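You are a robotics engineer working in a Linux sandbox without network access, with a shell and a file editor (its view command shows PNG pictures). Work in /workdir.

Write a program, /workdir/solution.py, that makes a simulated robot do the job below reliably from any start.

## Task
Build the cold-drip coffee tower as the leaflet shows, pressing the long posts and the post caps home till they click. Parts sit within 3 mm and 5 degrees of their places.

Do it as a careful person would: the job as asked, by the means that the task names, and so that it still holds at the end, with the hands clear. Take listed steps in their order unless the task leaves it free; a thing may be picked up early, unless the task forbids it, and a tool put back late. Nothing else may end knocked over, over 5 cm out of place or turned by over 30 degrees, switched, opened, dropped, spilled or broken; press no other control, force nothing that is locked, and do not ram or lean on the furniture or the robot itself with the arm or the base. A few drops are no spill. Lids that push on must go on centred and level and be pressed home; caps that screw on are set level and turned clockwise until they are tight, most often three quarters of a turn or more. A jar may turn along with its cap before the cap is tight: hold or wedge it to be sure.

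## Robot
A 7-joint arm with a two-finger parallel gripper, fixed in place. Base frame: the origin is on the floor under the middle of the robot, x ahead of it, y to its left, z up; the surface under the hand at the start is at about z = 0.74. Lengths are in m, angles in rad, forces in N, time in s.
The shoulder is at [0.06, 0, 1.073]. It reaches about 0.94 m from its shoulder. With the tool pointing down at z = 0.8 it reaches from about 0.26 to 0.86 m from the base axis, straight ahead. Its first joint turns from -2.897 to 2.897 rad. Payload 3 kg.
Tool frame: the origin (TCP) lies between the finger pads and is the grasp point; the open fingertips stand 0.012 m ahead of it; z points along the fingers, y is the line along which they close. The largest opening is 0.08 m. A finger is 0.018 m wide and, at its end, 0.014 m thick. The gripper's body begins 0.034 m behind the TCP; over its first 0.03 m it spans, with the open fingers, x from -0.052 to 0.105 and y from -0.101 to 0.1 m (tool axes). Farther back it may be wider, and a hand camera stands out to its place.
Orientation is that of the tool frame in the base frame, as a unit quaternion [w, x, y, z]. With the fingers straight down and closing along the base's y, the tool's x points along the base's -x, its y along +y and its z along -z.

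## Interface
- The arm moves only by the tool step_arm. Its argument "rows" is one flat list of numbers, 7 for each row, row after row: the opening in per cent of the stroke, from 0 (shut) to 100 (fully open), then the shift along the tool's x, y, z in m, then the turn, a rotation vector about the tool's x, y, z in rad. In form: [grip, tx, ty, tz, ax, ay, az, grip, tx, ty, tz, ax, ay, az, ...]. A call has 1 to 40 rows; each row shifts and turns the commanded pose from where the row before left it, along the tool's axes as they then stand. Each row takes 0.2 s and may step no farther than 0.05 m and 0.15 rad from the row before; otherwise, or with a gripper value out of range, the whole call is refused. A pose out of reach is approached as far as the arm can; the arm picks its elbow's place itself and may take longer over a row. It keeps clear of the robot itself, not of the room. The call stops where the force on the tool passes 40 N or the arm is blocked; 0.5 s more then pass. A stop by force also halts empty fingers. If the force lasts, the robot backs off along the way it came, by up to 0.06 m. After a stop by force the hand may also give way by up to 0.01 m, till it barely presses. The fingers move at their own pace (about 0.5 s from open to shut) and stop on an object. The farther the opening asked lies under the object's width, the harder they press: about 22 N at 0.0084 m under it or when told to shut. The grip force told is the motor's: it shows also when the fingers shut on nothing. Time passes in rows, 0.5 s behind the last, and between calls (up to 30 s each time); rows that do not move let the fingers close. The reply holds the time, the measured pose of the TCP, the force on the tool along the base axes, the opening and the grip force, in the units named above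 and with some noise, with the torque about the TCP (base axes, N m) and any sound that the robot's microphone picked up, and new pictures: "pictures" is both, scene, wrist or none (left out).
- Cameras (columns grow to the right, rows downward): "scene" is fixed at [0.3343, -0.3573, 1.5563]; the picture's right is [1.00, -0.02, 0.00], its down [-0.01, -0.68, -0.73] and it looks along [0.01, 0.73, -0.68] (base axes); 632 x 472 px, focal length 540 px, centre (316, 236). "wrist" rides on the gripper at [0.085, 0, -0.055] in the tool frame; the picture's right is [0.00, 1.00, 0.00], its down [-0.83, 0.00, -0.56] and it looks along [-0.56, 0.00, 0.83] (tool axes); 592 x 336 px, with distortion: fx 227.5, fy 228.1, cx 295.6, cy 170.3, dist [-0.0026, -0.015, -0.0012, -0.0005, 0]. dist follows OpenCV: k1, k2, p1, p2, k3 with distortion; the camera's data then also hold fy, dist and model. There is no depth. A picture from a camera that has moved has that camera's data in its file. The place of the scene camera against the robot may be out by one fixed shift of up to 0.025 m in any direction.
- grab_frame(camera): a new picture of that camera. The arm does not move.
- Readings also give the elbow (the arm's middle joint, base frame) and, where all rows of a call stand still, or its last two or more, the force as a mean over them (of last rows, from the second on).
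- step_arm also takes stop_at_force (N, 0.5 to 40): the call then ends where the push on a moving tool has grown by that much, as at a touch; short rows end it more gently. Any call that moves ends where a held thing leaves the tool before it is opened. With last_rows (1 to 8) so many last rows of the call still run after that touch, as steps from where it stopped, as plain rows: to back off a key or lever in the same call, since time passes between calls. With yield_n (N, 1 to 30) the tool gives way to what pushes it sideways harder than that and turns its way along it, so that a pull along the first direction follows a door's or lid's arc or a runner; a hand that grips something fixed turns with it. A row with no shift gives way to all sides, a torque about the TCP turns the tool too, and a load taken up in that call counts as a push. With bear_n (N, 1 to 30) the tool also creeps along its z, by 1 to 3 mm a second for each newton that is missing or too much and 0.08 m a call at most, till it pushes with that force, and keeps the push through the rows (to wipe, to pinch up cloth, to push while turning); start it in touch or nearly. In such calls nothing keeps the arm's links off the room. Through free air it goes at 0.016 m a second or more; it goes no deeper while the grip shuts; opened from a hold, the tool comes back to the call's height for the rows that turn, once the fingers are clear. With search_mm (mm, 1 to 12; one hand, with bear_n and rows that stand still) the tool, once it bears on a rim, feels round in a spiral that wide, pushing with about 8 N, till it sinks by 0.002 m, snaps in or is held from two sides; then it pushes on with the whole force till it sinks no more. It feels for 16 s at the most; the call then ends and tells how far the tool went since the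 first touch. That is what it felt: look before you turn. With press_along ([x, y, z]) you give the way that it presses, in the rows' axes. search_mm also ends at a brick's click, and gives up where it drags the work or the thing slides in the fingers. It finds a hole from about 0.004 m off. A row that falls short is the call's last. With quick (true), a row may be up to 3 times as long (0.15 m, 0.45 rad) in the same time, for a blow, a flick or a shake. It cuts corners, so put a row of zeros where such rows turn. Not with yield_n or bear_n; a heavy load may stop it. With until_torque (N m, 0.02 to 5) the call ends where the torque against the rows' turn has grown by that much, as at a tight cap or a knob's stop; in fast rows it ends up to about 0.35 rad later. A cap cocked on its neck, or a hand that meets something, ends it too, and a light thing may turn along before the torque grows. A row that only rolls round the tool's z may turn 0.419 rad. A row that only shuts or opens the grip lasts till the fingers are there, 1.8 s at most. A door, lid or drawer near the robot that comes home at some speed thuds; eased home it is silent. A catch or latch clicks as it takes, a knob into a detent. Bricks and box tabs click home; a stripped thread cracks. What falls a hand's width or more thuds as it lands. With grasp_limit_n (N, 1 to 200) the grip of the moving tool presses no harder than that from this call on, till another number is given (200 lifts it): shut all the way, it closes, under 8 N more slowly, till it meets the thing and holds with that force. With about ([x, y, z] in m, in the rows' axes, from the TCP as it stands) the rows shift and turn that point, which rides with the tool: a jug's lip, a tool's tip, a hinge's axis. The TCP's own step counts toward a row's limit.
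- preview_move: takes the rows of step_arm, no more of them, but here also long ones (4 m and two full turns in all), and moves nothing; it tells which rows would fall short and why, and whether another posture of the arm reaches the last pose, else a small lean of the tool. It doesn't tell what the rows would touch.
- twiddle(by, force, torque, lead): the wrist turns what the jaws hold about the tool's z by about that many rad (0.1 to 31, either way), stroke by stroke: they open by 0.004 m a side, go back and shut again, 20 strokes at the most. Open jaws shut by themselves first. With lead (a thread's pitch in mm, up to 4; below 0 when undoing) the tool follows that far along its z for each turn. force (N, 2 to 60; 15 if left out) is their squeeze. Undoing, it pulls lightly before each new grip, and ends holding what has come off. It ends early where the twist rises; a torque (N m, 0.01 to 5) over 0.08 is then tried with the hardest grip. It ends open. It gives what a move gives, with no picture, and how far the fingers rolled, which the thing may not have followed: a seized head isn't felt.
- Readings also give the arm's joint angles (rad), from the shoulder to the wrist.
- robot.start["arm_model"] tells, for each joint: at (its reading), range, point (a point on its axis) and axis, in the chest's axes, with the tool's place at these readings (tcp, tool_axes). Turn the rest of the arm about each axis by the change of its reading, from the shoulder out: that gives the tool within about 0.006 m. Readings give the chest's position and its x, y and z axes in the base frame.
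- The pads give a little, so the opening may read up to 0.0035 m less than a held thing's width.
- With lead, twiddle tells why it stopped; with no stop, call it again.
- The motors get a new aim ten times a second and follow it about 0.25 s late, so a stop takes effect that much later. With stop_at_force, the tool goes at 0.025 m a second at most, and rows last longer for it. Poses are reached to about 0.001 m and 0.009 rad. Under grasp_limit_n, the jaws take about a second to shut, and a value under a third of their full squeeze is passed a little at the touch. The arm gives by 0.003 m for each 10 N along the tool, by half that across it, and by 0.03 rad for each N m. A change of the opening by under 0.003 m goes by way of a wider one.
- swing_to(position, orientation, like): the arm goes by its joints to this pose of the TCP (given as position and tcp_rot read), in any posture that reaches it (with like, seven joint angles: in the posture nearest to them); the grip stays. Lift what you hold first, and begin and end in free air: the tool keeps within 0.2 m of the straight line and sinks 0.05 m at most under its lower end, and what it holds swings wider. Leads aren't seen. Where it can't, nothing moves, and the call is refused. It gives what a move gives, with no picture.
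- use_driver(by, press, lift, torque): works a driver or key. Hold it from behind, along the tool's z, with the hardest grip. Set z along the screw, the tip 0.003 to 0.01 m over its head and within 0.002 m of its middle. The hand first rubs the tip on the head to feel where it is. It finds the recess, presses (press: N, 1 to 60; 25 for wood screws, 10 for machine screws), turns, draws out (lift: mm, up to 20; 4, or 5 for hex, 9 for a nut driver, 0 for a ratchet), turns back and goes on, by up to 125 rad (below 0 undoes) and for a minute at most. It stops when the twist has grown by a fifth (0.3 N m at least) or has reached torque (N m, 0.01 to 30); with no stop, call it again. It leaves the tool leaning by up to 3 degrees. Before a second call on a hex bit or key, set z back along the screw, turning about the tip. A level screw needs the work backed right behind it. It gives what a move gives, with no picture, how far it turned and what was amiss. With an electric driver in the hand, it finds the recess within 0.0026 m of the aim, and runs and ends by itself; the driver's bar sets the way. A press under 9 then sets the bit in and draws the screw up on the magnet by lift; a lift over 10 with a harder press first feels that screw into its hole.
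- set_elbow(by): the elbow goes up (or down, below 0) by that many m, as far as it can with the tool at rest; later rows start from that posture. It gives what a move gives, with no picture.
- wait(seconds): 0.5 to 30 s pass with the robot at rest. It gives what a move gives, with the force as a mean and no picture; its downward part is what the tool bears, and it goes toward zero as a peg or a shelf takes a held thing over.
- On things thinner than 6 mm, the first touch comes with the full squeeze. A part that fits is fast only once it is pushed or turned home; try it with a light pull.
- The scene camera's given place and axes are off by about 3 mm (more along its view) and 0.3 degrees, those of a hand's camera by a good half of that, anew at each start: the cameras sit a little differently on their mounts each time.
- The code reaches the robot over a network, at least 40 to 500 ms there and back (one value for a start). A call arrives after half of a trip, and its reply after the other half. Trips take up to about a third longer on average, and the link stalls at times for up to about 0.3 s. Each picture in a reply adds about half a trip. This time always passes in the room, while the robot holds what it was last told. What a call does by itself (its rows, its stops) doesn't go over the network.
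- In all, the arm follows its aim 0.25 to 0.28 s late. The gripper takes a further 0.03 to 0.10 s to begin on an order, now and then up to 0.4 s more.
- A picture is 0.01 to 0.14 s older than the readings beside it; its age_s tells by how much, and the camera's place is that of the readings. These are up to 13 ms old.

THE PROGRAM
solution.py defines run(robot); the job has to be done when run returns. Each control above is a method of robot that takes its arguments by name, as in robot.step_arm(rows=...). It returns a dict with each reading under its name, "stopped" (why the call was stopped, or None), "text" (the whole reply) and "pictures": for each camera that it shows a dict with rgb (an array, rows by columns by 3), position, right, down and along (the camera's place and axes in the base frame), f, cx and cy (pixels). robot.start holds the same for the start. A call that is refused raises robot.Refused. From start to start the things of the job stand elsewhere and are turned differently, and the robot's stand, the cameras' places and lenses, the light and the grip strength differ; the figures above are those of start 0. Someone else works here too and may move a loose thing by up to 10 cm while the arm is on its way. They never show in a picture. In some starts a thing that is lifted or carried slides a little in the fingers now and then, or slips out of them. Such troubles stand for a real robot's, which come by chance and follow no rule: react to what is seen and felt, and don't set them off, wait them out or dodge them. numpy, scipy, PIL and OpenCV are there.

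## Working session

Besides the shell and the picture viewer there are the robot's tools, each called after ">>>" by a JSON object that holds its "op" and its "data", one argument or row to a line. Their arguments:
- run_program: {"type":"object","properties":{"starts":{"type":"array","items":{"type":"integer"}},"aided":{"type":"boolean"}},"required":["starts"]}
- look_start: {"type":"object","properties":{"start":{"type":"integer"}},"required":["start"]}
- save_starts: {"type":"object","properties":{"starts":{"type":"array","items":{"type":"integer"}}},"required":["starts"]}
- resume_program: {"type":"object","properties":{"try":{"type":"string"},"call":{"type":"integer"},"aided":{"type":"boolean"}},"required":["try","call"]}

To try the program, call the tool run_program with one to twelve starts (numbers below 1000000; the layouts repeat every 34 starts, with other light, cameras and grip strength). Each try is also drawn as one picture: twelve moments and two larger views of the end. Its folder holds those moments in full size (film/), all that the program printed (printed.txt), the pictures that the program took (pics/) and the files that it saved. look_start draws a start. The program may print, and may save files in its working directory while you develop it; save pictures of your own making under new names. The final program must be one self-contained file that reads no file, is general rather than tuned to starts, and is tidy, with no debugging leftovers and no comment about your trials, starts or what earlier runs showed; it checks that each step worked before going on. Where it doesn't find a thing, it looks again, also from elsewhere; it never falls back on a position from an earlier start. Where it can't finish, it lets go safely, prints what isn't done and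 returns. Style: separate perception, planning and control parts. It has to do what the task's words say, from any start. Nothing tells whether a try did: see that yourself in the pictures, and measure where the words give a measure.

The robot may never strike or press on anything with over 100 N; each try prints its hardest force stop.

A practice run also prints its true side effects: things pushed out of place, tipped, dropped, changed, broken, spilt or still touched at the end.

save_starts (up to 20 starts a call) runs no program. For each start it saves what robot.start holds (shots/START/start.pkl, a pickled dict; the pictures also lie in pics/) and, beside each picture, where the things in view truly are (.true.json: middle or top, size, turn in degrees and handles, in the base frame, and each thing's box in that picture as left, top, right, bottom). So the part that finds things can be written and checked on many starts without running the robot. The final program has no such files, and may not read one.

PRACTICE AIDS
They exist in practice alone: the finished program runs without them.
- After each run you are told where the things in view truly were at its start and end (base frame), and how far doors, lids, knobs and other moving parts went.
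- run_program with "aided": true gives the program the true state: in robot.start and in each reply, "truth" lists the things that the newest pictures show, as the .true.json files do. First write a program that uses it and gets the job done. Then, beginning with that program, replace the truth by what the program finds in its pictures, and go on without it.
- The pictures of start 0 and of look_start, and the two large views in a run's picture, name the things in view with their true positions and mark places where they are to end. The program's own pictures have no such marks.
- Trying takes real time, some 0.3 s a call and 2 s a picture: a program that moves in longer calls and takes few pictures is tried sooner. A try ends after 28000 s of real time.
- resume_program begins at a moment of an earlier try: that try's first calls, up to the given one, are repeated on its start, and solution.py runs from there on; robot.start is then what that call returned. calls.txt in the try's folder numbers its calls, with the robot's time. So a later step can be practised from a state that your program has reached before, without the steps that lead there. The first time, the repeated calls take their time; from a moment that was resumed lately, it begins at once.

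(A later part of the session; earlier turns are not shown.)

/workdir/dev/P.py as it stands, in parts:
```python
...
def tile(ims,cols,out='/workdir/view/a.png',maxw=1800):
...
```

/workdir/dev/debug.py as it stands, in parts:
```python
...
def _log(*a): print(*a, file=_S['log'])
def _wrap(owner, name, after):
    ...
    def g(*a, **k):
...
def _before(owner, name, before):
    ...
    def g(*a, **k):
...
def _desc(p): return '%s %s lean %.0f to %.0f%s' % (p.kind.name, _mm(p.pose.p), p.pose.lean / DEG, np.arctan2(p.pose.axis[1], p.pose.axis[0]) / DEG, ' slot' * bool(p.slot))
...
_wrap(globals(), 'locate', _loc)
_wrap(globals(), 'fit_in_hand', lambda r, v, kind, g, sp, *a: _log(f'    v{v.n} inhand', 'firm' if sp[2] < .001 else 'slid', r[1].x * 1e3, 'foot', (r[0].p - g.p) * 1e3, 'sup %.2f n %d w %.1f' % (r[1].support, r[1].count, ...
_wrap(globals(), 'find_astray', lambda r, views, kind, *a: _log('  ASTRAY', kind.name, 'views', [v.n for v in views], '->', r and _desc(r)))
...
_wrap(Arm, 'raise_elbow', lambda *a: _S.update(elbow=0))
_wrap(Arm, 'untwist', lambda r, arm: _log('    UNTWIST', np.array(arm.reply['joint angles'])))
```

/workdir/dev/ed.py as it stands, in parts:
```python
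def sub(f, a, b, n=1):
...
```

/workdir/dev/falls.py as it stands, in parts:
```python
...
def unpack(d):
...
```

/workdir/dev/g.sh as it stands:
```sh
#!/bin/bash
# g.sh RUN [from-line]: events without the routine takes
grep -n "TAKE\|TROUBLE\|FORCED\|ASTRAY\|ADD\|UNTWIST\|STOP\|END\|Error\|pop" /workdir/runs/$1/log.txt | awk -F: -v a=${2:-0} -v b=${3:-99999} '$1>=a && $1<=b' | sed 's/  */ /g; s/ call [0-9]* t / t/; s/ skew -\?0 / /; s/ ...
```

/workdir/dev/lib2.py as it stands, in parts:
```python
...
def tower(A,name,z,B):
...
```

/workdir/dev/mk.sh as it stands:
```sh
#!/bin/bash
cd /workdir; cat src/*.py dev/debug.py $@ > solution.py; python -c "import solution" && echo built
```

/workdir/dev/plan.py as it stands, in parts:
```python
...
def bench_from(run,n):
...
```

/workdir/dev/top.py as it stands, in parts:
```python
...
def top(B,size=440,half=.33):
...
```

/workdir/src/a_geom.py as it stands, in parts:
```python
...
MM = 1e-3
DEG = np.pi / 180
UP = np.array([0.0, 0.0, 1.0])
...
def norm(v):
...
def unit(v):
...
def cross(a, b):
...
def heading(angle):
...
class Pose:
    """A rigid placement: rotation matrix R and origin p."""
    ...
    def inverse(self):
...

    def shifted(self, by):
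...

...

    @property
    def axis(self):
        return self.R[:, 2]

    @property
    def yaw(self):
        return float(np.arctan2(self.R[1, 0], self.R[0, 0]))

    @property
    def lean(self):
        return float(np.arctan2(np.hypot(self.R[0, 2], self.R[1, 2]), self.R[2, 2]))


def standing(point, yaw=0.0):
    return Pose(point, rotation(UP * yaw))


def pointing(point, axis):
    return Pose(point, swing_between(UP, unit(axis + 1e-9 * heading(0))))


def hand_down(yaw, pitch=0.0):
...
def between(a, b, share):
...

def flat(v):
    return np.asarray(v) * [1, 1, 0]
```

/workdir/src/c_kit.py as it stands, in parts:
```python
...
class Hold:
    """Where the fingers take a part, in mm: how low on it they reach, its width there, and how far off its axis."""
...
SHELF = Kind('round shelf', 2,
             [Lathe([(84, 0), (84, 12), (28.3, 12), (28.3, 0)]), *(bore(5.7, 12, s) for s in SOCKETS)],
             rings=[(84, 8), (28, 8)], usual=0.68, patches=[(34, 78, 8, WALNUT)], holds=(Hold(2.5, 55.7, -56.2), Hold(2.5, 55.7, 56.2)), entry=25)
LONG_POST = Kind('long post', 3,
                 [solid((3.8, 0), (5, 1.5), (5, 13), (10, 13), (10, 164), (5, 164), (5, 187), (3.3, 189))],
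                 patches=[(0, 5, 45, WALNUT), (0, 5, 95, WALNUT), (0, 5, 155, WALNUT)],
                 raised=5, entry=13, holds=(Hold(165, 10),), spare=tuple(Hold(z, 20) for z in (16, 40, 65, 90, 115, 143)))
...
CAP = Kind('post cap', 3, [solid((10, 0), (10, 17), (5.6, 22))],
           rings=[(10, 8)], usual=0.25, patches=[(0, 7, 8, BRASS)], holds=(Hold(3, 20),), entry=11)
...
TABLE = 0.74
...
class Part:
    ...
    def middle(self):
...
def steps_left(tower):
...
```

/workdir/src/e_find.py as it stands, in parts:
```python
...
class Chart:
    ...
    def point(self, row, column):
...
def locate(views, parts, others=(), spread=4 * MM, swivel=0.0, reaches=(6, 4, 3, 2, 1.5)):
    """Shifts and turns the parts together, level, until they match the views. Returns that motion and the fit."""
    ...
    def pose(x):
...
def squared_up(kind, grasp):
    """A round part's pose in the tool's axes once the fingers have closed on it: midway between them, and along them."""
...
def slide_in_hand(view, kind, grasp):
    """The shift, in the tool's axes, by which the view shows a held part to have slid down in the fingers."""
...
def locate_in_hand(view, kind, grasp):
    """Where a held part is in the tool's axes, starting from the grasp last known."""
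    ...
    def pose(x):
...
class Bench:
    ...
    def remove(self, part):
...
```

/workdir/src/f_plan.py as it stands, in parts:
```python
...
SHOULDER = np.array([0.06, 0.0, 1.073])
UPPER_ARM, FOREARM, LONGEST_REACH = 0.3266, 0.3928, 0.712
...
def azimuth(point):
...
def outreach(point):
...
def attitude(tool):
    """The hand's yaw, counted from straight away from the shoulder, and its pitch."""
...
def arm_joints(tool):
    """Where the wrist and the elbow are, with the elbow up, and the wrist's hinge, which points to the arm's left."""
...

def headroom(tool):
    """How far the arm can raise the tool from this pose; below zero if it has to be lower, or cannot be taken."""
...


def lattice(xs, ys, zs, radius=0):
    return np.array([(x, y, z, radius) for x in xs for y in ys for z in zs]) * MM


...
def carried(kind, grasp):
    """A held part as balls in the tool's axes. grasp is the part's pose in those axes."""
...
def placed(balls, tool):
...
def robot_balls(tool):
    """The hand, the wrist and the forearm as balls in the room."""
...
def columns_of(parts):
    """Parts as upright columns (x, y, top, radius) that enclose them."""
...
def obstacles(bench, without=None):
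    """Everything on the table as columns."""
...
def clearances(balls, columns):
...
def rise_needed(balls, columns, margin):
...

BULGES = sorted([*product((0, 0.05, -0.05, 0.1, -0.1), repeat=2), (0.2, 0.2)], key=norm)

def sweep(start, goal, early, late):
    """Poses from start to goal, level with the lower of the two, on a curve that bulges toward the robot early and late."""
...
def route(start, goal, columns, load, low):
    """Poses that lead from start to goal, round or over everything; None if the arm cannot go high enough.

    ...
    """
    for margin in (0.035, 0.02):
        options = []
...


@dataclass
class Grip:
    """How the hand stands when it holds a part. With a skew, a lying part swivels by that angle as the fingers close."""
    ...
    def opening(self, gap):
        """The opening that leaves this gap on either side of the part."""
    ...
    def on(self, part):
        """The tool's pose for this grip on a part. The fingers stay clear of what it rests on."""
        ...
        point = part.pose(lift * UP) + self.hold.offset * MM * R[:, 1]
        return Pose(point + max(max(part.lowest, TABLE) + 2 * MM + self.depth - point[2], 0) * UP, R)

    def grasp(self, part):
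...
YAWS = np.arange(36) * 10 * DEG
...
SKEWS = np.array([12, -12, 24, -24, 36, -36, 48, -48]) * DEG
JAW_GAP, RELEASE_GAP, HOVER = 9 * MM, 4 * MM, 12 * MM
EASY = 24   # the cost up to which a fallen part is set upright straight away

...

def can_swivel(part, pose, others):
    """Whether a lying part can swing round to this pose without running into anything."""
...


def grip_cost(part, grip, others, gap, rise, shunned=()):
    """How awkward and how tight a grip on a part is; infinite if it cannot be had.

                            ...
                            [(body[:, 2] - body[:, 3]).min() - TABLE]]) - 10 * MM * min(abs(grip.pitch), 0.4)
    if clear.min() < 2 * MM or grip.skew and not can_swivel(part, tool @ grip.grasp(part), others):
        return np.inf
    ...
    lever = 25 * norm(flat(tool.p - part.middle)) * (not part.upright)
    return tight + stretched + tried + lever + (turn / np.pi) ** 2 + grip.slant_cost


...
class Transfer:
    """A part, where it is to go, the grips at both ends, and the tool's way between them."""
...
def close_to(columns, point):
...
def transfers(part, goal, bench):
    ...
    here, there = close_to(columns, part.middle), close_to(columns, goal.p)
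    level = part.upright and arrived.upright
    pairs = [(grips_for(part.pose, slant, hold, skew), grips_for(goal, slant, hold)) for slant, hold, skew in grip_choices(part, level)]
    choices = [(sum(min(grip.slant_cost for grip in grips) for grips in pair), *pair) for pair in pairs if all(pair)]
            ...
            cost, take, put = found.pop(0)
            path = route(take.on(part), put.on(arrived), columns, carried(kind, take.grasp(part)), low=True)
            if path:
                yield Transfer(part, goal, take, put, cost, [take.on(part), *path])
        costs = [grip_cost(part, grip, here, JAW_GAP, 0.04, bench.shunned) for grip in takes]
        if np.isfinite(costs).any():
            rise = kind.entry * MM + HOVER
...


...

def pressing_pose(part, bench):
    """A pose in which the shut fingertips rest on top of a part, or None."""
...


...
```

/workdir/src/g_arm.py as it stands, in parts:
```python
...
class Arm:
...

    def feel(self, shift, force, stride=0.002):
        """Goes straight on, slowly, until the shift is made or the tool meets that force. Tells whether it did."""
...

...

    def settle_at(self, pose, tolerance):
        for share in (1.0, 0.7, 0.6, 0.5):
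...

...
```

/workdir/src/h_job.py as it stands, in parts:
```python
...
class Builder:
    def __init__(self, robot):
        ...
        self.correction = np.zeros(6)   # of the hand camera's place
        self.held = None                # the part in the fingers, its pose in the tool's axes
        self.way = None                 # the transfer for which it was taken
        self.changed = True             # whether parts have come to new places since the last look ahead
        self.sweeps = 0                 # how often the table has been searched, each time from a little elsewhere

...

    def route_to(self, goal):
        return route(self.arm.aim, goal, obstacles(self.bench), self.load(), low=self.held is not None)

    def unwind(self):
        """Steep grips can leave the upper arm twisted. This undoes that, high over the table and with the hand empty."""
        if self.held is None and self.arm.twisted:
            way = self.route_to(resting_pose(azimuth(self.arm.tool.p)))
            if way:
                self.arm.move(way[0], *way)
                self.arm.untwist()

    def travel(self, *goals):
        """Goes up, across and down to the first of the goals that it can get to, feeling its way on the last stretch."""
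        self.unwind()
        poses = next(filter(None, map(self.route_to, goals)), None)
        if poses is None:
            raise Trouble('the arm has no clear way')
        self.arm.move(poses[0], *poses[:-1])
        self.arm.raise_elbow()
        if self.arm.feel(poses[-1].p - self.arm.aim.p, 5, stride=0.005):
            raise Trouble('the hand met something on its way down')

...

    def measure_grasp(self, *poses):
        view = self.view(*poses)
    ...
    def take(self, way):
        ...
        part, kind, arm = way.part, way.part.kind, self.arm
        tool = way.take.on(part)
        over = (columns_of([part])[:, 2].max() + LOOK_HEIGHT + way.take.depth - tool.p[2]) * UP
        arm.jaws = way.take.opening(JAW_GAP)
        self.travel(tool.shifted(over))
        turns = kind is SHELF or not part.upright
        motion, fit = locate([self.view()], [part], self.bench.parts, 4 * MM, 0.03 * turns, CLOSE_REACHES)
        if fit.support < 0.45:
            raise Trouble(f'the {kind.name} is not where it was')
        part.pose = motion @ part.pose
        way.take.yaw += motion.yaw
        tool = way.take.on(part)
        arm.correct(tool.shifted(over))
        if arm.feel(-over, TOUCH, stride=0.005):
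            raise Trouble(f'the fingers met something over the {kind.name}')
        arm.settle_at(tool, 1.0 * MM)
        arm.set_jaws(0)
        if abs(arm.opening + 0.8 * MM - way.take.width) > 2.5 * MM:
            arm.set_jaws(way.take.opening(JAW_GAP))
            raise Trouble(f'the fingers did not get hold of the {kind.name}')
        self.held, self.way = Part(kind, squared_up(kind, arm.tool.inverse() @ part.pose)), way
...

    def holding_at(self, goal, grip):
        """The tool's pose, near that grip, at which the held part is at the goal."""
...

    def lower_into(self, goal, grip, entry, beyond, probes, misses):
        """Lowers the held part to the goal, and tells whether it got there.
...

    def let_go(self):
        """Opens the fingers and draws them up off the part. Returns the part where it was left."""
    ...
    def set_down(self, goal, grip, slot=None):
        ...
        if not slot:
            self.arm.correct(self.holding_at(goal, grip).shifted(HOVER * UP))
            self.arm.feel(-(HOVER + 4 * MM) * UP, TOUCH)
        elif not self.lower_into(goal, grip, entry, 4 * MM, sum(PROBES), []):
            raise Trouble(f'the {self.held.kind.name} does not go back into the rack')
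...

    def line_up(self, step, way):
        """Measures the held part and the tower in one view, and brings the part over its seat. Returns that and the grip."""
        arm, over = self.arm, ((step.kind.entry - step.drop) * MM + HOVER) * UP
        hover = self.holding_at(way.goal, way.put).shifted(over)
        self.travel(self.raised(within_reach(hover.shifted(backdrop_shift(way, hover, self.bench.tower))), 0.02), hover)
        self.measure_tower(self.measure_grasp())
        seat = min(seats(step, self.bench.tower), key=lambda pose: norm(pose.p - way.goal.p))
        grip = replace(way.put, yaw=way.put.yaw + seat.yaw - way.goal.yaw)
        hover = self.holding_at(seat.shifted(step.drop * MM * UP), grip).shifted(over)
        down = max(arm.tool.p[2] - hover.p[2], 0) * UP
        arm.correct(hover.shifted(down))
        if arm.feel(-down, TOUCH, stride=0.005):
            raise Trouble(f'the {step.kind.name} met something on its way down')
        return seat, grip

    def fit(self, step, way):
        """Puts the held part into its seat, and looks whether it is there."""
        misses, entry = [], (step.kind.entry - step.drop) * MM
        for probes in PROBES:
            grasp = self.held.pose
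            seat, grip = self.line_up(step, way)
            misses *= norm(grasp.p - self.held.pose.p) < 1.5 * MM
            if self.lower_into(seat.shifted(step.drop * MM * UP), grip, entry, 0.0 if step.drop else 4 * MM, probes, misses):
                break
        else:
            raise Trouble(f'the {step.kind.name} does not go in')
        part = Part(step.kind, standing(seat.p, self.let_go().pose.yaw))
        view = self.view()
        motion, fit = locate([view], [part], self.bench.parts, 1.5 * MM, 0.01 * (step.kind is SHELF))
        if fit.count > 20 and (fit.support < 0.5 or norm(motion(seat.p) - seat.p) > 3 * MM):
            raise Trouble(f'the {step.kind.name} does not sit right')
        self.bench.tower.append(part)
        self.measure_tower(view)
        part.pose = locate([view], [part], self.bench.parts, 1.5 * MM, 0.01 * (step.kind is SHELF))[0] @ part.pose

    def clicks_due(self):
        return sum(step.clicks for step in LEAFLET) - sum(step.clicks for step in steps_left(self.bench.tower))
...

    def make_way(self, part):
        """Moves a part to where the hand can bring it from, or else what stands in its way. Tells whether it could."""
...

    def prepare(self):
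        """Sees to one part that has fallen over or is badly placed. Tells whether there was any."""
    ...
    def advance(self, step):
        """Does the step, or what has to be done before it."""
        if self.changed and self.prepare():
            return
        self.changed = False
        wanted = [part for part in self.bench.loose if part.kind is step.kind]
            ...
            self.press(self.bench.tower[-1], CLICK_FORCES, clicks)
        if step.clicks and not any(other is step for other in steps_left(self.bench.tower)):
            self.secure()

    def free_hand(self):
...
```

View /workdir/view/a.png

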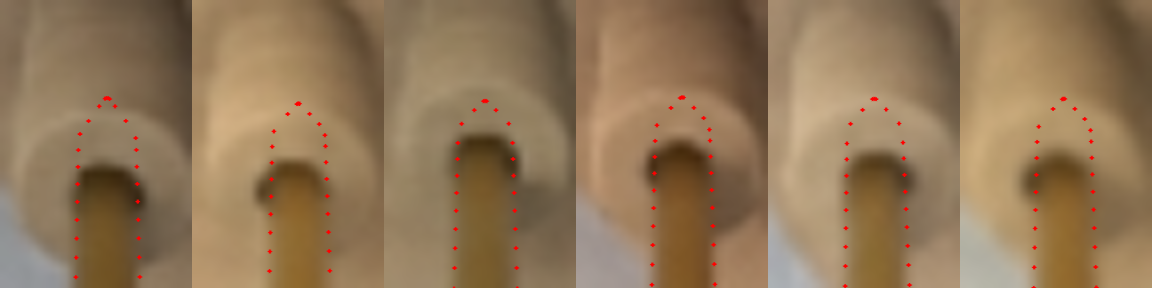

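```bash
cd /workdir/dev; cat plan.py falls.py fall.py top.py; sed -n '/TAKE short post/,$p' ../runs/032_start82/log.txt | grep -n "STOP\|elbow low\|UNTW" | cut -c1-330 | head -12
```

```text
import sys,time; sys.path.insert(0,'/workdir/dev')
from P import *
import os
def hull_spots(B):
    C=Chart([],B.tower[0].pose.p,.7); C.laid=lambda *a:(np.zeros((C.size,C.size)),np.zeros((C.size,C.size))); return C.table_points(B.parts)
def seen_spots(run,B):
    corr=loadv(run,20).state['corr']; V=[loadv(run,n) for n in list(range(7))+list(range(7,17,2))+[17,18,19]]
    for v in V: v.camera=v.given.nudged(corr)
    return Chart(V,B.tower[0].pose.p,.7).table_points(loadv(run,20).tower+loadv(run,20).loose)
def bench_of(s):
    f=f'/workdir/dev/bench/{s%34}.pkl'
    T=fulltruth(s); B=Bench(); b=T['tower base'][0]; B.tower=[Part(BASE,standing(b.p,b.yaw+90*DEG))]
    B.rack=standing(flat(T['short post'][1].p)+UP*TABLE,T['short post'][1].yaw); B.loose=racked(B.rack,RACK_SLOTS)
    for k in KINDS[1:]:
        if not k.raised: B.loose+=[Part(k,standing(P.p,P.yaw+90*DEG)) for P in T[k.name]]
    if os.path.exists(f):
        d=pickle.load(open(f,'rb')); B.clutter=d['clutter']; B.loose=[p for p in B.loose if p.kind is not CAP]+[Part(CAP,standing(p)) for n,p in d['parts'] if n=='post cap']
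    B.spots=hull_spots(B)
    while sum(p.kind is CAP for p in B.loose)<3: B.loose.append(Part(CAP,standing(free_poses(Part(CAP,Pose()),[Pose()],B,1)[0].p)))
    return B
def bench_from(run,n):
    v=loadv(run,n); st=v.state; B=Bench(); B.tower,B.loose=v.tower,v.loose; B.clutter=st['clutter']; B.spots=st['spots'] if np.shape(st['spots'])[1]==4 else seen_spots(run,B); B.rack=Pose(*st['rack']); B.slots=[(KN[k],u,w) for k,u,w in st['slots']]
    return B
def nm(k): return k.name[:2]+k.name.split()[1][:2]
class Dry(Builder):
    """The job's logic with no robot."""
    def __init__(s,B): s.bench=B; s.changed=True; s.held=None; s.o=[]; s.arm=type('A',(),dict(clicks=99))(); s.tall=[]
    def choose(s,ways): return next(iter(ways),None)
    def take(s,way):
        s.bench.remove(way.part); s.way=way; g=way.path[0].inverse()@way.part.pose
        top=max((p@g).p[2] for p in way.path)-TABLE; s.tall.append(top) if way.part.kind is LONG_POST else 0
        s.tag=f'{nm(way.part.kind)}:{way.take.pitch/DEG:.0f}'+(f'>{way.put.pitch/DEG:.0f}h{way.take.hold.height:.0f}' if not way.part.upright else '')+f'/{way.cost:.0f}'
    def set_down(s,goal,grip,slot=None): s.bench.add(Part(s.way.part.kind,goal)); s.o.append(('LAY ' if goal.lean>1 else 'STAND ')+s.tag)
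    def fit(s,step,way):
        s.bench.tower.append(Part(step.kind,way.goal.shifted(-step.drop*MM*UP)))
        if abs(way.take.pitch)>.4 or way.cost>25 or not way.part.upright: s.o.append(s.tag)
    def review(s,p): s.changed=True
    def search(s): pass
    def press(s,*a): pass
    def secure(s): pass
    def go(s,stop=20):
        t=time.time()
        try:
            for _ in range(40):
                if len(s.bench.tower)<stop: s.advance(steps_left(s.bench.tower)[0])
        except (Trouble,Lost) as e: s.o.append(f'FAIL {e}')
        return ', '.join(s.o)+' | '+' '.join('%.0f'%(z*1e3) for z in s.tall)+' | %.0fs'%(time.time()-t)
if __name__=='__main__':
  for s in map(int,sys.argv[1:]):
    B=bench_of(s); print(s,'r%.2f'%outreach(B.tower[0].pose.p),Dry(B).go(),flush=True)
"""synthetic falls: python falls.py make N | run i j"""
from plan import *
import copy as cp
def rest(kind,foot,yaw,B):
    cols=obstacles(B); 
    if B.rack is not None: pass
    s=np.linspace(0,kind.height,24); pts=foot+s[:,None]*heading(yaw)
    rad=np.array([ (10 if (13<z/MM<164 if kind is LONG_POST else z/MM<106) else 5)*MM for z in s])
    d=np.hypot(pts[:,:1]-cols[:,0],pts[:,1:2]-cols[:,1])-cols[:,3]
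    h=np.where(d<rad[:,None],cols[:,2]+np.sqrt((rad[:,None]**2-d.clip(0)**2).clip(0)),TABLE+rad[:,None]).max(1)
    if h.max()>TABLE+.04: return None
    best=min(((np.max(h-m*(s-s.mean())),m) for m in np.linspace(-.4,.4,81)))
    ax=unit(heading(yaw)+best[1]*UP); mid=flat(pts.mean(0))+best[0]*UP
    return Part(kind,pointing(mid-ax*kind.height/2,ax))
def pack(B): 
    P=lambda p:(p.kind.name,p.pose.p,p.pose.R,p.slot and p.slot[1:],p.staged)
    return dict(tower=[P(p) for p in B.tower],loose=[P(p) for p in B.loose],clutter=B.clutter,spots=B.spots,rack=(B.rack.p,B.rack.R),slots=[(k.name,u,v) for k,u,v in B.slots])
def unpack(d):
    P=lambda n,p,R,s,st: Part(KN[n],Pose(p,R),s and (KN[n],*s),st)
    B=Bench(); B.tower=[P(*x) for x in d['tower']]; B.loose=[P(*x) for x in d['loose']]; B.clutter=d['clutter']; B.spots=d['spots']; B.rack=Pose(*d['rack']); B.slots=[(KN[k],u,v) for k,u,v in d['slots']]; return B
if __name__=='__main__' and sys.argv[1]=='make':
    rng=np.random.default_rng(int(sys.argv[2])); out=[]
    for s in range(int(sys.argv[2]),34,2):
        B=bench_of(s); D=Dry(B); t0=D.take
        def take(way):
            t0(way)
            if way.part.slot and way.part.kind in (LONG_POST,SHORT_POST) and way.goal.p[2]>TABLE+.005:
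                for _ in range(200):
                    f=rng.uniform(-.3,1); p=flat(way.path[int(max(f,0)*(len(way.path)-1))].p); yaw=rng.uniform(0,7)
                    part=rest(way.part.kind,p+flat(rng.normal(0,.03,3))+rng.normal(0,.04)*heading(yaw+np.pi/2)+rng.uniform(-.08,.04)*heading(yaw),yaw,B)
                    if part: out.append((s,pack(imagined(B,come=[part])))); break
        D.take=take; print(s,D.go(13),flush=True)
    pickle.dump(out,open(f'falls{sys.argv[2]}.pkl','wb'))
elif __name__=='__main__':
    A=pickle.load(open('falls0.pkl','rb'))+pickle.load(open('falls1.pkl','rb'))
    for i in eval(sys.argv[2]):
        if i>=len(A): break
        s,d=A[i]; B=unpack(d); p=B.loose[-1]; D=Dry(B)
        print(i,'L%d n%d'%(s,len(B.tower)),p.kind.name,'r%.2f lean%.0f'%(outreach(p.middle),p.pose.lean/DEG),D.go(4 if p.kind is LONG_POST else 13),flush=True)
from plan import *
for a in sys.argv[1:]:
    run,n,stop=a.split(':'); B=bench_from(run,int(n)); print(a,[(p.kind.name,int(p.pose.lean/DEG)) for p in B.loose if not p.upright]); print('   ',Dry(B).go(int(stop)),flush=True)
from falls import *
def top(B,size=440,half=.33):
    c=B.tower[0].pose.p; im=np.full((size,size,3),255,np.uint8); k=size/2/half
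    P=lambda p:(int(size/2-(p[1]-c[1])*k),int(size/2-(p[0]-c[0])*k))
    for s in B.spots: cv2.circle(im,P(s),1,(220,220,220),-1)
    for col in sorted(obstacles(B),key=lambda c:c[2]):
        g=int(np.clip(220-(col[2]-TABLE)*900,0,255)); cv2.circle(im,P(col),int(col[3]*k),(g,g,g),-1)
    for p in B.loose:
        if not p.upright: cv2.line(im,P(p.pose.p),P(p.pose(UP*p.kind.height)),(0,0,255),3); cv2.circle(im,P(p.pose.p),5,(255,0,0),-1)
    cv2.line(im,P(c),P(SHOULDER),(0,200,0),1); return im
if __name__=='__main__':
    A=pickle.load(open('falls0.pkl','rb'))+pickle.load(open('falls1.pkl','rb'))
    tile([top(unpack(A[int(i)][1])) for i in sys.argv[1:]],4)
40:      STOP call 300 ['position: [0.1509, 0.4897, 0.7761]', 'contact_force: [-0.9, 0.0, 1.7]', 'grip_width: 0.0187', 'gripper_force: 41.9', 'joint angles: [1.232, 0.476, 0.157, 2.522, 0.117, -0.14, -0.342]', "joints allow a turn about the tool's z of: [3.491, -4.538]", 'stops so far: 1, the hardest at 40 N', 'stopped in row 3:
54:    elbow low 73 [ 0.9  0.8  0.7  2.   2.2 -0.5 -2.6]
59:      STOP call 331 ['position: [0.1531, 0.4659, 0.898]', 'contact_force: [0.1, 0.5, -0.1]', 'grip_width: 0.0281', 'gripper_force: 0.0', 'joint angles: [0.944, 0.408, 0.504, 2.012, 2.859, -0.571, -3.1]', 'out of reach, approached as far as the arm can: row 3 (row 3: joint 5, 6 at its end (1 is at the shoulder); short by 0.031
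62:      STOP call 332 ['position: [0.153, 0.4646, 0.9021]', 'contact_force: [0.2, -0.9, 0.8]', 'grip_width: 0.0281', 'gripper_force: 0.0', 'joint angles: [0.934, 0.393, 0.513, 2.023, 2.864, -0.565, -3.103]', 'out of reach, approached as far as the arm can: row 1 (row 1: joint 5, 6 at its end (1 is at the shoulder); short by 0.0
65:      STOP call 333 ['position: [0.1527, 0.4644, 0.907]', 'contact_force: [0.3, -0.2, 0.6]', 'grip_width: 0.0281', 'gripper_force: 0.1', 'joint angles: [0.927, 0.386, 0.52, 2.019, 2.869, -0.576, -3.108]', 'out of reach, approached as far as the arm can: row 1 (row 1: joint 5, 6 at its end (1 is at the shoulder); short by 0.02
68:      STOP call 334 ['position: [0.1521, 0.463, 0.9153]', 'contact_force: [-0.7, -0.3, 0.2]', 'grip_width: 0.0281', 'gripper_force: 0.1', 'joint angles: [0.908, 0.358, 0.539, 2.037, 2.876, -0.569, -3.112]', 'out of reach, approached as far as the arm can: row 1 (row 1: joint 5, 6 at its end (1 is at the shoulder); short by 0.
71:      STOP call 335 ['position: [0.1513, 0.4616, 0.9223]', 'contact_force: [0.6, 0.6, 0.3]', 'grip_width: 0.0281', 'gripper_force: 0.1', 'joint angles: [0.88, 0.337, 0.569, 2.049, 2.875, -0.569, -3.108]', 'out of reach, approached as far as the arm can: row 1 (row 1: joint 5, 6 at its end (1 is at the shoulder); short by 0.02
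74:      STOP call 336 ['position: [0.1516, 0.4608, 0.9414]', 'contact_force: [0.5, -0.4, -0.6]', 'grip_width: 0.0281', 'gripper_force: 0.0', 'joint angles: [0.771, 0.291, 0.677, 2.072, 2.876, -0.565, -3.108]', 'out of reach, approached as far as the arm can: row 1 (row 1: joint 5, 6 at its end (1 is at the shoulder); short by 0
77:      STOP call 337 ['position: [0.1514, 0.4608, 0.9426]', 'contact_force: [0.1, -0.7, 0.1]', 'grip_width: 0.0281', 'gripper_force: 0.1', 'joint angles: [0.768, 0.291, 0.682, 2.07, 2.876, -0.569, -3.108]', 'out of reach, approached as far as the arm can: row 1 (row 1: joint 5, 6 at its end (1 is at the shoulder); short by 0.0
```

```bash
cd /workdir/dev; OMP_NUM_THREADS=1 python plan.py $(seq 0 2 33) > /tmp/before0 & OMP_NUM_THREADS=1 python plan.py $(seq 1 2 33) > /tmp/before1; wait
python - <<'E'
from ed import *
# ---- planning
between('f_plan.py','def headroom(tool):','def lattice','''def wrist_bend(tool):
    """The sine of the angle from the forearm down to the hand."""
    wrist, elbow, hinge = arm_joints(tool)
    return cross(unit(wrist - elbow), tool.axis) @ hinge


def straightness(tool):
    """Above zero where a slanted hand comes so nearly into line with the forearm that the wrist may flip over."""
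    return max(0.45 - wrist_bend(tool), 0) * min(np.hypot(*tool.axis[:2]) / 0.35, 1)


def headroom(tool):
    """How far the arm can raise the tool from this pose; below zero if it has to be lower, or cannot be taken."""
    wrist = arm_joints(tool)[0]
    across, up = outreach(wrist), wrist[2] - SHOULDER[2]
    if wrist_bend(tool) < -0.25 or across < 0.13 or across > LONGEST_REACH:
        return -1.0
    half = np.sqrt(LONGEST_REACH ** 2 - across ** 2)
    return half - up if up > -half else -1.0


''')
between('f_plan.py','    for margin in (0.035, 0.02):','@dataclass\nclass Grip','''    for margin, under_load in ((0.035, 0.025 if low else 0.035), (0.02, 0.02)):
        options = []
        for bulge in BULGES:
            poses = sweep(start, goal, *bulge)
            needed = np.array([pose.p[2] + max(rise_needed(robot_balls(pose), columns, margin),
                                               rise_needed(placed(load, pose), columns, under_load)) for pose in poses])
            lowest = ndimage.maximum_filter1d(needed, 3)
            wanted = np.maximum(lowest, [pose.p[2] + 0.45 * straightness(pose) for pose in poses])
            ceiling = wanted + [headroom(at_height(pose, z)) for pose, z in zip(poses, wanted)]
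            apart = np.abs(np.subtract.outer(range(len(poses)), range(len(poses))))
            heights = np.minimum((wanted - low * 0.03 * apart).max(1), ceiling)
            if np.all(heights >= lowest - 5 * MM):
                options.append((heights.max() + heights.mean() + 0.5 * norm(bulge), poses, heights))
                if not low or heights.max() < max(needed[0], needed[-1]) + 0.03:
                    break
        if options:
            _, poses, heights = min(options, key=lambda option: option[0])
            return [at_height(pose, z) for pose, z in zip(poses, heights)] + [goal]
    return None


''')
sub('a_geom.py','''def flat(v):''','''def at_height(pose, z):
    return pose.shifted((z - pose.p[2]) * UP)


def flat(v):''')
sub('f_plan.py','''        return Pose(point + max(max(part.lowest, TABLE) + 2 * MM + self.depth - point[2], 0) * UP, R)
''','''        floor = max(TABLE, part.lowest, point[2] - part.kind.radius / max(np.sin(part.pose.lean), 0.01))
        return Pose(point + max(floor + 2 * MM + self.depth - point[2], 0) * UP, R)
''')
between('f_plan.py','def can_swivel(','def grip_cost','''def can_slide(part, pose, others):
    """Whether a lying part can slide or swing to this pose without running into anything."""
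    spine = np.array([(0, 0, z, part.kind.radius) for z in np.linspace(0, part.kind.height, 12)])
    before, *after = (clearances(placed(spine, between(part.pose, pose, share)), others) for share in (0, 0.5, 1))
    return np.all(np.min(after, 0) > np.minimum(before - 3 * MM, 0))


def way_out(part, tower):
    """The level shift, along its own length, that takes a fallen part out from under the tower's shelves."""
    if part.upright or not any(other.kind is SHELF and other.pose.p[2] > part.middle[2] for other in tower):
        return 0 * UP
    spine = flat(part.pose(np.linspace(0, part.kind.height, 12)[:, None] * UP) - tower[0].pose.p)
    outward = unit(flat(part.pose.axis))
    outward *= np.sign(outward @ spine.mean(0))
    if np.linalg.norm(spine, axis=1).min() > SHELF.radius + part.kind.radius + 2 * MM:
        return 0 * UP
    return next((length * outward for length in np.arange(0, 0.3, 0.005)
                 if np.linalg.norm(spine + length * outward, axis=1).min() > SHELF.radius + part.kind.radius + 0.012), 0 * UP)


''')
sub('f_plan.py','not can_swivel(','not can_slide(')
sub('f_plan.py','return tight + stretched + tried + lever + (turn / np.pi) ** 2 + grip.slant_cost','return tight + stretched + tried + lever + (turn / np.pi) ** 2 + 40 * straightness(tool) + grip.slant_cost')
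sub('f_plan.py','''    level = part.upright and arrived.upright
''','''    level, out = part.upright and arrived.upright, way_out(part, bench.tower)
    freed = Part(kind, part.pose.shifted(out + LIFT * UP))
''')
sub('f_plan.py','''            path = route(take.on(part), put.on(arrived), columns, carried(kind, take.grasp(part)), low=True)
            if path:
                yield Transfer(part, goal, take, put, cost, [take.on(part), *path])
        costs = [grip_cost(part, grip, here, JAW_GAP, 0.04, bench.shunned) for grip in takes]
''','''            path = route(take.on(part).shifted(out), put.on(arrived), columns, carried(kind, take.grasp(part)), low=True)
            if path:
                yield Transfer(part, goal, take, put, cost, [take.on(part), take.on(part).shifted(out), *path])
        costs = [grip_cost(part, grip, here, JAW_GAP, 0.04, bench.shunned)
                 if not out.any() or np.isfinite(grip_cost(freed, grip, here, 0, 0)) else np.inf for grip in takes]
''')
sub('f_plan.py','JAW_GAP, RELEASE_GAP, HOVER = 9 * MM, 4 * MM, 12 * MM','JAW_GAP, RELEASE_GAP, HOVER, LIFT = 9 * MM, 4 * MM, 12 * MM, 30 * MM')
sub('f_plan.py','def pressing_pose(','''def shoves(part, bench):
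    """The ways to push a lying rod lengthwise with the shut fingers to where it can be taken: the tool's pose and its shift."""
    kind, table = part.kind, KDTree(bench.spots[:, :2])
    if part.pose.lean < 60 * DEG or part.pose.lean > 120 * DEG or kind.height < 4 * kind.radius:
        return
    others = close_to(obstacles(bench, part), part.middle)
    with_part = np.vstack([others, columns_of([part])])
    grips = [Grip(yaw, pitch, Hold(2, 0)) for pitch in np.arange(-60, 61, 10) * DEG for yaw in YAWS]
    for length, side in product((0.04, 0.07, 0.1, 0.13), (1, -1)):
        ahead = side * unit(flat(part.pose.axis))
        moved = Part(kind, part.pose.shifted(length * ahead))
        off, nearest = table.query((moved.middle + kind.height / 2 * ahead)[:2])
        if bench.spots[nearest, 3] - off < 0.03 or not can_slide(part, moved.pose, others):
            continue
        after = imagined(bench, gone=[part], come=[moved])
        if not can_take(moved, after):
            continue
        behind = flat(part.middle) + TABLE * UP - (kind.height / 2 + RUN_UP) * ahead
        first, *later = (Part(CAP, standing(behind + share * (length + RUN_UP / 2) * ahead)) for share in np.linspace(0, 1, 6))
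        options = []
        for grip in grips:
            cost = grip_cost(first, grip, with_part, 0, 0.04, bench.shunned)
            for spot in later:
                cost = max(cost, grip_cost(spot, grip, others, 0, 0.04)) if np.isfinite(cost) else cost
            options.append(cost + 20 * max(-grip.on(first).axis @ ahead, 0))
        if np.isfinite(min(options)):
            yield grips[np.argmin(options)].on(first), later[-1].pose.p - behind


def pressing_pose(''')
sub('f_plan.py',"EASY = 24 ","RUN_UP = 30 * MM   # how far behind a part the fingers come down to push it\nEASY = 24 ")

# ---- control
between('g_arm.py','    @property\n    def twisted','    def feel(','''    @property
    def twisted(self):
        angles = self.reply['joint angles']
        return abs(angles[2]) > 1.2 or abs(angles[4]) > 2.0

    def swing_to(self, pose):
        """Swings the arm by its joints to a pose, in the posture in which all its hinges are level."""
        x, y, z, w = Rotation.from_matrix(pose.R).as_quat().tolist()
        like = [azimuth(pose.p), 0.0, 0.0, 1.8, 0.0, 1.3, 0.0]
        with suppress(self.robot.Refused):
            self.note(self.robot.swing_to(position=pose.p.tolist(), orientation=[w, x, y, z], like=like))
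            self.aim = self.tool

    def climb(self, height):
        """Feels its way up toward that height, a stretch at a time where the joints are at their ends."""
        for _ in range(25):
            with suppress(Trouble):
                self.feel(max(height - self.tool.p[2], 0) * UP, 12, stride=0.01)
                break

''')
sub('g_arm.py','''    def settle_at(''','''    def sink_to(self, pose, force):
        """Goes level to over a pose nearby and feels its way down to it. Tells whether it met something."""
        down = max(self.tool.p[2] - pose.p[2], 0) * UP
        self.correct(pose.shifted(down))
        return self.feel(-down, force, stride=0.005)

    def settle_at(''')

# ---- job
between('h_job.py','    def route_to(','    def travel(','''    def route_to(self, goal):
        """Poses that lead to the goal, straight or else by way of a high place; None if there are none."""
        def leg(start, end):
            return route(start, end, obstacles(self.bench), self.load(), low=self.held is not None)

        direct, high = leg(self.arm.aim, goal), resting_pose(azimuth(self.arm.aim.p + goal.p - SHOULDER))
        legs = [direct] if direct else [leg(self.arm.aim, high), leg(high, goal)]
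        return list(chain(*legs)) if all(legs) else None

    def unwind(self):
        """Steep grips can leave the arm twisted. This undoes that, high over the table and with the hand empty."""
        if self.held is None and self.arm.twisted:
            high = resting_pose(azimuth(self.arm.tool.p))
            way = self.route_to(high)
            if way and self.arm.can_follow(way):
                self.arm.move(way[0], *way)
            else:
                self.arm.climb(min(high.p[2], self.arm.tool.p[2] + headroom(self.arm.tool)))
            self.arm.swing_to(high)

''')
between('h_job.py','        tool = way.take.on(part)\n        arm.correct(tool.shifted(over))','    def holding_at','''        tool = way.take.on(part)
        if arm.sink_to(tool, TOUCH):
            if arm.tool.p[2] > tool.p[2] + 4 * MM:
                raise Trouble(f'the fingers met something over the {kind.name}')
            tool = at_height(tool, arm.tool.p[2] + 1.5 * MM)
        arm.settle_at(tool, 1.0 * MM)
        arm.set_jaws(0)
        if abs(arm.opening + 0.8 * MM - way.take.width) > 2.5 * MM:
            arm.set_jaws(way.take.opening(JAW_GAP))
            raise Trouble(f'the fingers did not get hold of the {kind.name}')
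        self.held, self.way = Part(kind, squared_up(kind, arm.tool.inverse() @ part.pose)), way
        self.bench.remove(part)
        out, self.slid = way_out(part, self.bench.tower), 0.0
        part.pose = (arm.tool @ self.held.pose if way.take.skew else part.pose).shifted(out)
        self.measure_grasp(*(arm.aim.shifted(share * LIFT * UP) for share in (0.13, 0.33, 0.6, 1)))
        if arm.feel(out, NUDGE, stride=0.005):
            raise Trouble(f'the {kind.name} is caught under the shelf')

''')
between('h_job.py','    def measure_grasp(','    # -----','''    def regrasp(self, grasp):
        self.slid += max(self.arm.tool(self.held.pose.p)[2] - self.arm.tool(grasp.p)[2], 0)
        self.held.pose = grasp

    def measure_grasp(self, *poses):
        view = self.view(*poses)
        self.regrasp(locate_in_hand(view, self.held.kind, self.held.pose))
        return view

''')
between('h_job.py','    def lower_into(','    def let_go','''    def lower_into(self, goal, grip, entry, probes, misses, beyond=4 * MM, slack=1.6 * MM):
        """Lowers the held part to the goal, or up to beyond it, and tells whether it clicked or came within slack of it.

        Where it catches on a rim, the place is added to misses, and the part is lifted and tried a little to the side.
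        """
        arm, axes, clicks = self.arm, np.array([heading(grip.yaw), heading(grip.yaw + np.pi / 2)]), self.arm.clicks

        def offset():
            return (arm.tool @ self.held.pose).p - goal.p

        for _ in range(probes):
            start = self.holding_at(goal, grip).shifted((entry + 3 * MM) * UP + next_probe(misses) @ axes)
            if not arm.sink_to(start, TOUCH):
                arm.settle_at(start, 0.6 * MM)
                depth = max(beyond, self.slid * (self.slid > 2.5 * MM))
                for force, stride in ((TOUCH, 2 * MM), (NUDGE, 1 * MM)):
                    arm.feel(-(offset()[2] + depth) * UP, force, stride)
                    if offset()[2] < 1.6 * MM or arm.clicks > clicks:
                        return True
            self.regrasp(self.held.pose.shifted(slide_in_hand(self.view(), self.held.kind, self.held.pose)))
            if offset()[2] < slack:
                return True
            misses.append(axes @ offset())
            arm.move(arm.aim.shifted(max(entry + 5 * MM - offset()[2], 5 * MM) * UP), stride=0.005, rest=2)
        return False

''')
sub('h_job.py','self.lower_into(goal, grip, entry, 4 * MM, sum(PROBES), [])','self.lower_into(goal, grip, entry, sum(PROBES), [])')
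between('h_job.py','    def line_up(','    def clicks_due','''    def line_up(self, step, way):
        """Brings the held part near its seat, and measures it and the tower in one view. Returns the seat and the grip."""
        hover = self.holding_at(way.goal, way.put).shifted(((step.kind.entry - step.drop) * MM + HOVER) * UP)
        self.travel(self.raised(within_reach(hover.shifted(backdrop_shift(way, hover, self.bench.tower))), 0.02), hover)
        self.measure_tower(self.measure_grasp())
        seat = min(seats(step, self.bench.tower), key=lambda pose: norm(pose.p - way.goal.p))
        grip = replace(way.put, yaw=way.put.yaw + seat.yaw - way.goal.yaw)
        hover = self.holding_at(seat, grip).shifted((step.kind.entry * MM + HOVER) * UP)
        if hover.p[2] > self.arm.tool.p[2] + 3 * MM:
            self.arm.move(self.arm.aim.shifted((hover.p[2] - self.arm.tool.p[2]) * UP))
        return seat, grip

    def fit(self, step, way):
        """Puts the held part into its seat, and looks whether it is there."""
        misses, entry = [], (step.kind.entry - step.drop) * MM
        for probes in PROBES:
            grasp = self.held.pose
            seat, grip = self.line_up(step, way)
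            if norm(grasp.p - self.held.pose.p) > 1.5 * MM:
                misses.clear()
            if self.lower_into(seat.shifted(step.drop * MM * UP), grip, entry, probes, misses,
                               beyond=0.0 if step.drop else 4 * MM, slack=entry / 2 if step.socket else 1.6 * MM):
                break
        else:
            raise Trouble(f'the {step.kind.name} does not go in')
        part = Part(step.kind, standing(seat.p, self.let_go().pose.yaw))
        view = self.view()
        motion, fit = locate([view], [part], self.bench.parts, 1.5 * MM, 0.01 * (step.kind is SHELF))
        if fit.count > 20 and (fit.support < 0.5 or norm(motion(seat.p) - seat.p) > 3 * MM):
            raise Trouble(f'the {step.kind.name} does not sit right')
        self.bench.tower.append(part)
        self.measure_tower(view)
        part.pose = motion @ Pose(seat.p, part.pose.R)

''')
between('h_job.py','    def make_way(','    def prepare','''    def shove(self, part):
        """Pushes a lying part to where the hand can take it. Tells whether there was a way."""
        arm = self.arm
        for tool, shift in shoves(part, self.bench):
            arm.jaws = 0
            approach = self.route_to(tool)
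            if approach and arm.can_follow([*approach, tool.shifted(shift)]):
                self.travel(tool)
                arm.settle_at(tool, 1.0 * MM)
                arm.feel(shift, TOUCH, stride=0.004)
                arm.move(arm.aim.shifted(-0.01 * unit(shift)))
                self.bench.shunned.append(tool)
                self.review(part.middle + shift / 2)
                return True
        return False

    def make_way(self, part):
        """Moves a part to where the hand can bring it from, or else what stands in its way. Tells whether it could."""
        bench = self.bench
        if self.move_aside(chain(ways_to_stand(part, bench), ways_to_lay(part, bench))):
            return True
        return any([self.move_aside(ways_to_stand(other, bench)) for other in in_the_way(part, bench)]) or self.shove(part)

''')
sub('h_job.py','''        """Does the step, or what has to be done before it."""
''','''        """Does the step, or what has to be done before it."""
        if self.bench.tower[-1].kind in (LONG_POST, CAP) and not step.clicks:
            self.secure()
''')
sub('h_job.py','''        if step.clicks and not any(other is step for other in steps_left(self.bench.tower)):
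            self.secure()
''','')
sub('h_job.py','''            self.held = None
        if arm.feel(self.raised''','''            self.held = None
        self.unwind()
        if arm.feel(self.raised''')
sub('h_job.py','''        self.way = None                 # the transfer for which it was taken
''','''        self.way = None                 # the transfer for which it was taken
        self.slid = 0.0                 # how far it has been seen to slide down since
''')
sub('h_job.py','''            self.arm.correct(self.holding_at(goal, grip).shifted(HOVER * UP))
            self.arm.feel(-(HOVER + 4 * MM) * UP, TOUCH)
''','''            if not self.arm.sink_to(self.holding_at(goal, grip).shifted(5 * MM * UP), TOUCH):
                self.arm.feel(-(9 * MM + self.slid) * UP, TOUCH)
''')
E
sed -i "s/_wrap(Arm, 'untwist'/_wrap(Arm, 'swing_to'/; s/lambda r, arm: _log('    UNTWIST'/lambda r, arm, pose: _log('    UNTWIST'/" debug.py
python - <<'E'
s=open('debug.py').read()
a=s.index("_wrap(globals(), 'fit_in_hand'"); b=s.index('\n',a)
s=s[:a]+"""_wrap(globals(), 'fit_in_hand', lambda r, v, kind, g, sp, reaches: reaches[0] != 7 and _log(f'    v{v.n} inhand', 'firm' if sp[2] < .001 else 'loose', r[1].x * 1e3, 'foot', (r[0].p - g.p) * 1e3, 'sup %.2f n %d w %.1f' % (r[1].support, r[1].count, v.opening * 1e3)))
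_wrap(globals(), 'slide_in_hand', lambda r, v, kind, g: norm(r) > 0 and _log(f'    v{v.n}', 'SLIDE' if norm(r) > .002 else 'slide', r * 1e3))
_before(Builder, 'shove', lambda b, part: _log('  SHOVE', _desc(part)))"""+s[b:]
open('debug.py','w').write(s)
s=open('plan.py').read()
s=s.replace("    def review(s,p)","""    def shove(s,part):
        for tool,shift in shoves(part,s.bench):
            s.o.append('SHOVE %.0f pitch %.0f'%(norm(shift)*1e3,attitude(tool)[1]/DEG)); part.pose=part.pose.shifted(shift-unit(shift)*RUN_UP/2); s.changed=True; return True
        return False
    def review(s,p)""")
open('plan.py','w').write(s)
E
sed -i 's/UNTWIST\\|/UNTWIST\\|SHOVE\\|SLIDE\\|/' g.sh
./mk.sh; OMP_NUM_THREADS=1 python plan.py $(seq 0 2 33) > /tmp/after0 & OMP_NUM_THREADS=1 python plan.py $(seq 1 2 33) > /tmp/after1; wait; cat /tmp/before? | sort -n > /tmp/b; cat /tmp/after? | sort -n > /tmp/a; paste -d'\n' /tmp/b /tmp/a | cut -c1-170 | awk 'NR%2==1{b=$0;split($0,x,"|");next}{split($0,y,"|"); if(x[1]!=y[1]){print "- "b; print "+ "$0}}'; cut -d'|' -f2 /tmp/b | tr '\n' ' '; echo;  cut -d'|' -f2 /tmp/a | tr '\n' ' '
```

```text
built
- 5 r0.66 STAND glca:20/3 | 42 42 42 | 17s
+ 5 r0.66 STAND glca:20/4 | 47 47 47 | 16s
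- 25 r0.58 STAND fuli:10/2, STAND poca:10/7 | 42 42 42 | 21s
+ 25 r0.58 STAND fuli:10/2, STAND poca:10/10 | 47 47 47 | 19s
 42 42 42   42 42 42   42 42 167   42 42 42   42 42 42   42 42 42   42 42 42   42 42 42   42 42 42   42 42 42   42 42 42   42 167 42   42 42 42   42 42 42   42 42 42   42 167 42   42 42 42   42 42 42   42 42 42   42 42 42   42 42 42   42 42 42   42 42 42   42 42 42   42 42 42   42 42 42   42 42 42   42 42 42   42 42 42   42 42 42   42 42 42   42 42 42   42 42 42   42 42 42  
 47 47 47   47 47 47   47 42 172   47 47 47   47 47 47   47 47 47   47 47 47   137 47 47   47 47 47   47 47 47   47 47 47   47 172 47   47 47 47   47 47 47   47 47 47   47 172 47   47 47 47   47 47 47   47 47 47   47 47 47   47 47 47   47 47 47   47 47 47   47 47 47   47 47 47   47 47 47   47 47 47   47 47 47   47 47 47   47 47 47   47 47 47   47 47 47   47 47 47   47 47 47  
```

```bash
cd /workdir/dev; python - <<'E'
from ed import *
sub('f_plan.py','''    for margin, under_load in ((0.035, 0.025 if low else 0.035), (0.02, 0.02)):
''','''    for margin in (0.035, 0.02):
''')
sub('f_plan.py','''                                               rise_needed(placed(load, pose), columns, under_load)) for pose in poses])
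''','''                                               rise_needed(placed(load, pose.shifted(-SAG * UP)), columns, 0.02 if low else margin))
                               for pose in poses])
''')
sub('f_plan.py','BULGES = ','SAG = 5 * MM   # more room under a load, which may slide down in the fingers\nBULGES = ')
sub('h_job.py','''        part = Part(step.kind, standing(seat.p, self.let_go().pose.yaw))
        view = self.view()
''','''        pose = standing(seat.p, self.let_go().pose.yaw)
        part, view = Part(step.kind, pose), self.view()
''')
sub('h_job.py','motion @ Pose(seat.p, part.pose.R)','motion @ pose')
E
./g.sh 032_start79 | tail -12; export OMP_NUM_THREADS=1; ls ../runs/032_start79/v*.pkl | tail -1; time (python falls.py run "[33,75]" & python fall.py 032_start79:$(ls ../runs/032_start79/v*.pkl | tail -1 | sed 's/.*v0*\([0-9]*\).pkl/\1/'):13; wait)
```

```text
181: ASTRAY short post views [73, 74, 75, 70, 71] -> None
184: ASTRAY short post v76 [636.4 284.3 9.4] lean 90 to -52
185: ASTRAY short post v100 [636.4 284.3 10.2] lean 90 to -52
186: ADD short post [636.4 284.3 10.2] lean 90 to -52
187:TAKE short post t870 at [733.8 206.8 18. ] turn -74->23 hold 108 cost 1.1 goal [483.9 284.2 185.7]
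201: !! hand cannot get at the short post @ 363
206: !! hand cannot get at the short post @ 369
211: !! hand cannot get at the short post @ 376
216: !! hand cannot get at the short post @ 383
222: !! hand cannot get at the short post @ 390
228: !! hand cannot get at the short post @ 397
230:END cpu 372 s, t 1216, calls 400, tower 12, clicks 3
../runs/032_start79/v121.pkl
33 L10 n10 short post r0.70 lean90 FAIL the hand cannot get at the short post |  | 36s
032_start79:121:13 [('short post', 89)]
    FAIL the hand cannot get at the short post |  | 37s
75 L24 n10 short post r0.63 lean90 FAIL the hand cannot get at the short post |  | 32s
real	1m8.670s
user	1m45.955s
sys	0m0.132s
```

```bash
cd /workdir/dev; cat > sh1.py <<'E'
from top import *
A=pickle.load(open('falls0.pkl','rb'))+pickle.load(open('falls1.pkl','rb'))
Bs=[unpack(A[33][1]),unpack(A[75][1]),bench_from('032_start79',121)]
tile([top(B,560,.25) for B in Bs],3)
for bench in Bs:
    part=[p for p in bench.loose if not p.upright][0]; kind=part.kind; table=KDTree(bench.spots[:, :2])
    others = close_to(obstacles(bench, part), part.middle); with_part = np.vstack([others, columns_of([part])])
    grips = [Grip(yaw, pitch, Hold(2, 0)) for pitch in np.arange(-60, 61, 10) * DEG for yaw in YAWS]
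    for length, side in product((0.04, 0.07, 0.1, 0.13), (1, -1)):
        ahead = side * unit(flat(part.pose.axis)); moved = Part(kind, part.pose.shifted(length * ahead))
        off, nearest = table.query((moved.middle + kind.height / 2 * ahead)[:2])
        behind = flat(part.middle) + TABLE * UP - (kind.height / 2 + RUN_UP) * ahead
        sp=[Part(CAP, standing(behind + share * (length + RUN_UP / 2) * ahead)) for share in np.linspace(0, 1, 4)]
        print(length,side,'edge %.3f'%(bench.spots[nearest, 3] - off),can_slide(part, moved.pose, others),can_take(moved,imagined(bench, gone=[part], come=[moved])),[sum(np.isfinite(grip_cost(s,g,with_part if s is sp[0] else others,0,.04)) for g in grips) for s in sp])
    print()
E
OMP_NUM_THREADS=1 python sh1.py | sed 's/np.int64//g'
```

```text
0.04 1 edge 0.044 True False [(20), (14), (0), (0)]
0.04 -1 edge 0.220 True True [(2), (0), (0), (0)]
0.07 1 edge 0.020 True False [(20), (9), (0), (0)]
0.07 -1 edge 0.196 True True [(2), (0), (0), (0)]
0.1 1 edge -0.008 True False [(20), (0), (0), (0)]
0.1 -1 edge 0.170 True True [(2), (0), (0), (0)]
0.13 1 edge -0.032 True False [(20), (0), (0), (0)]
0.13 -1 edge 0.145 True True [(2), (0), (0), (0)]

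0.04 1 edge -0.060 True True [(0), (0), (1), (3)]
0.04 -1 edge 0.134 True False [(47), (49), (50), (44)]
0.07 1 edge -0.090 True True [(0), (0), (4), (10)]
0.07 -1 edge 0.166 True False [(47), (50), (41), (21)]
0.1 1 edge -0.120 True True [(0), (2), (6), (25)]
0.1 -1 edge 0.187 True False [(47), (50), (22), (7)]
0.13 1 edge -0.150 True True [(0), (3), (14), (50)]
0.13 -1 edge 0.159 True False [(47), (48), (13), (3)]

0.04 1 edge 0.061 False False [(0), (2), (6), (9)]
0.04 -1 edge 0.084 True False [(0), (0), (0), (0)]
0.07 1 edge 0.048 False False [(0), (3), (9), (4)]
0.07 -1 edge 0.106 True False [(0), (0), (0), (0)]
0.1 1 edge 0.053 False False [(0), (8), (9), (0)]
0.1 -1 edge 0.119 False False [(0), (0), (0), (16)]
0.13 1 edge 0.034 False True [(0), (8), (2), (0)]
0.13 -1 edge 0.142 False False [(0), (0), (4), (8)]
```

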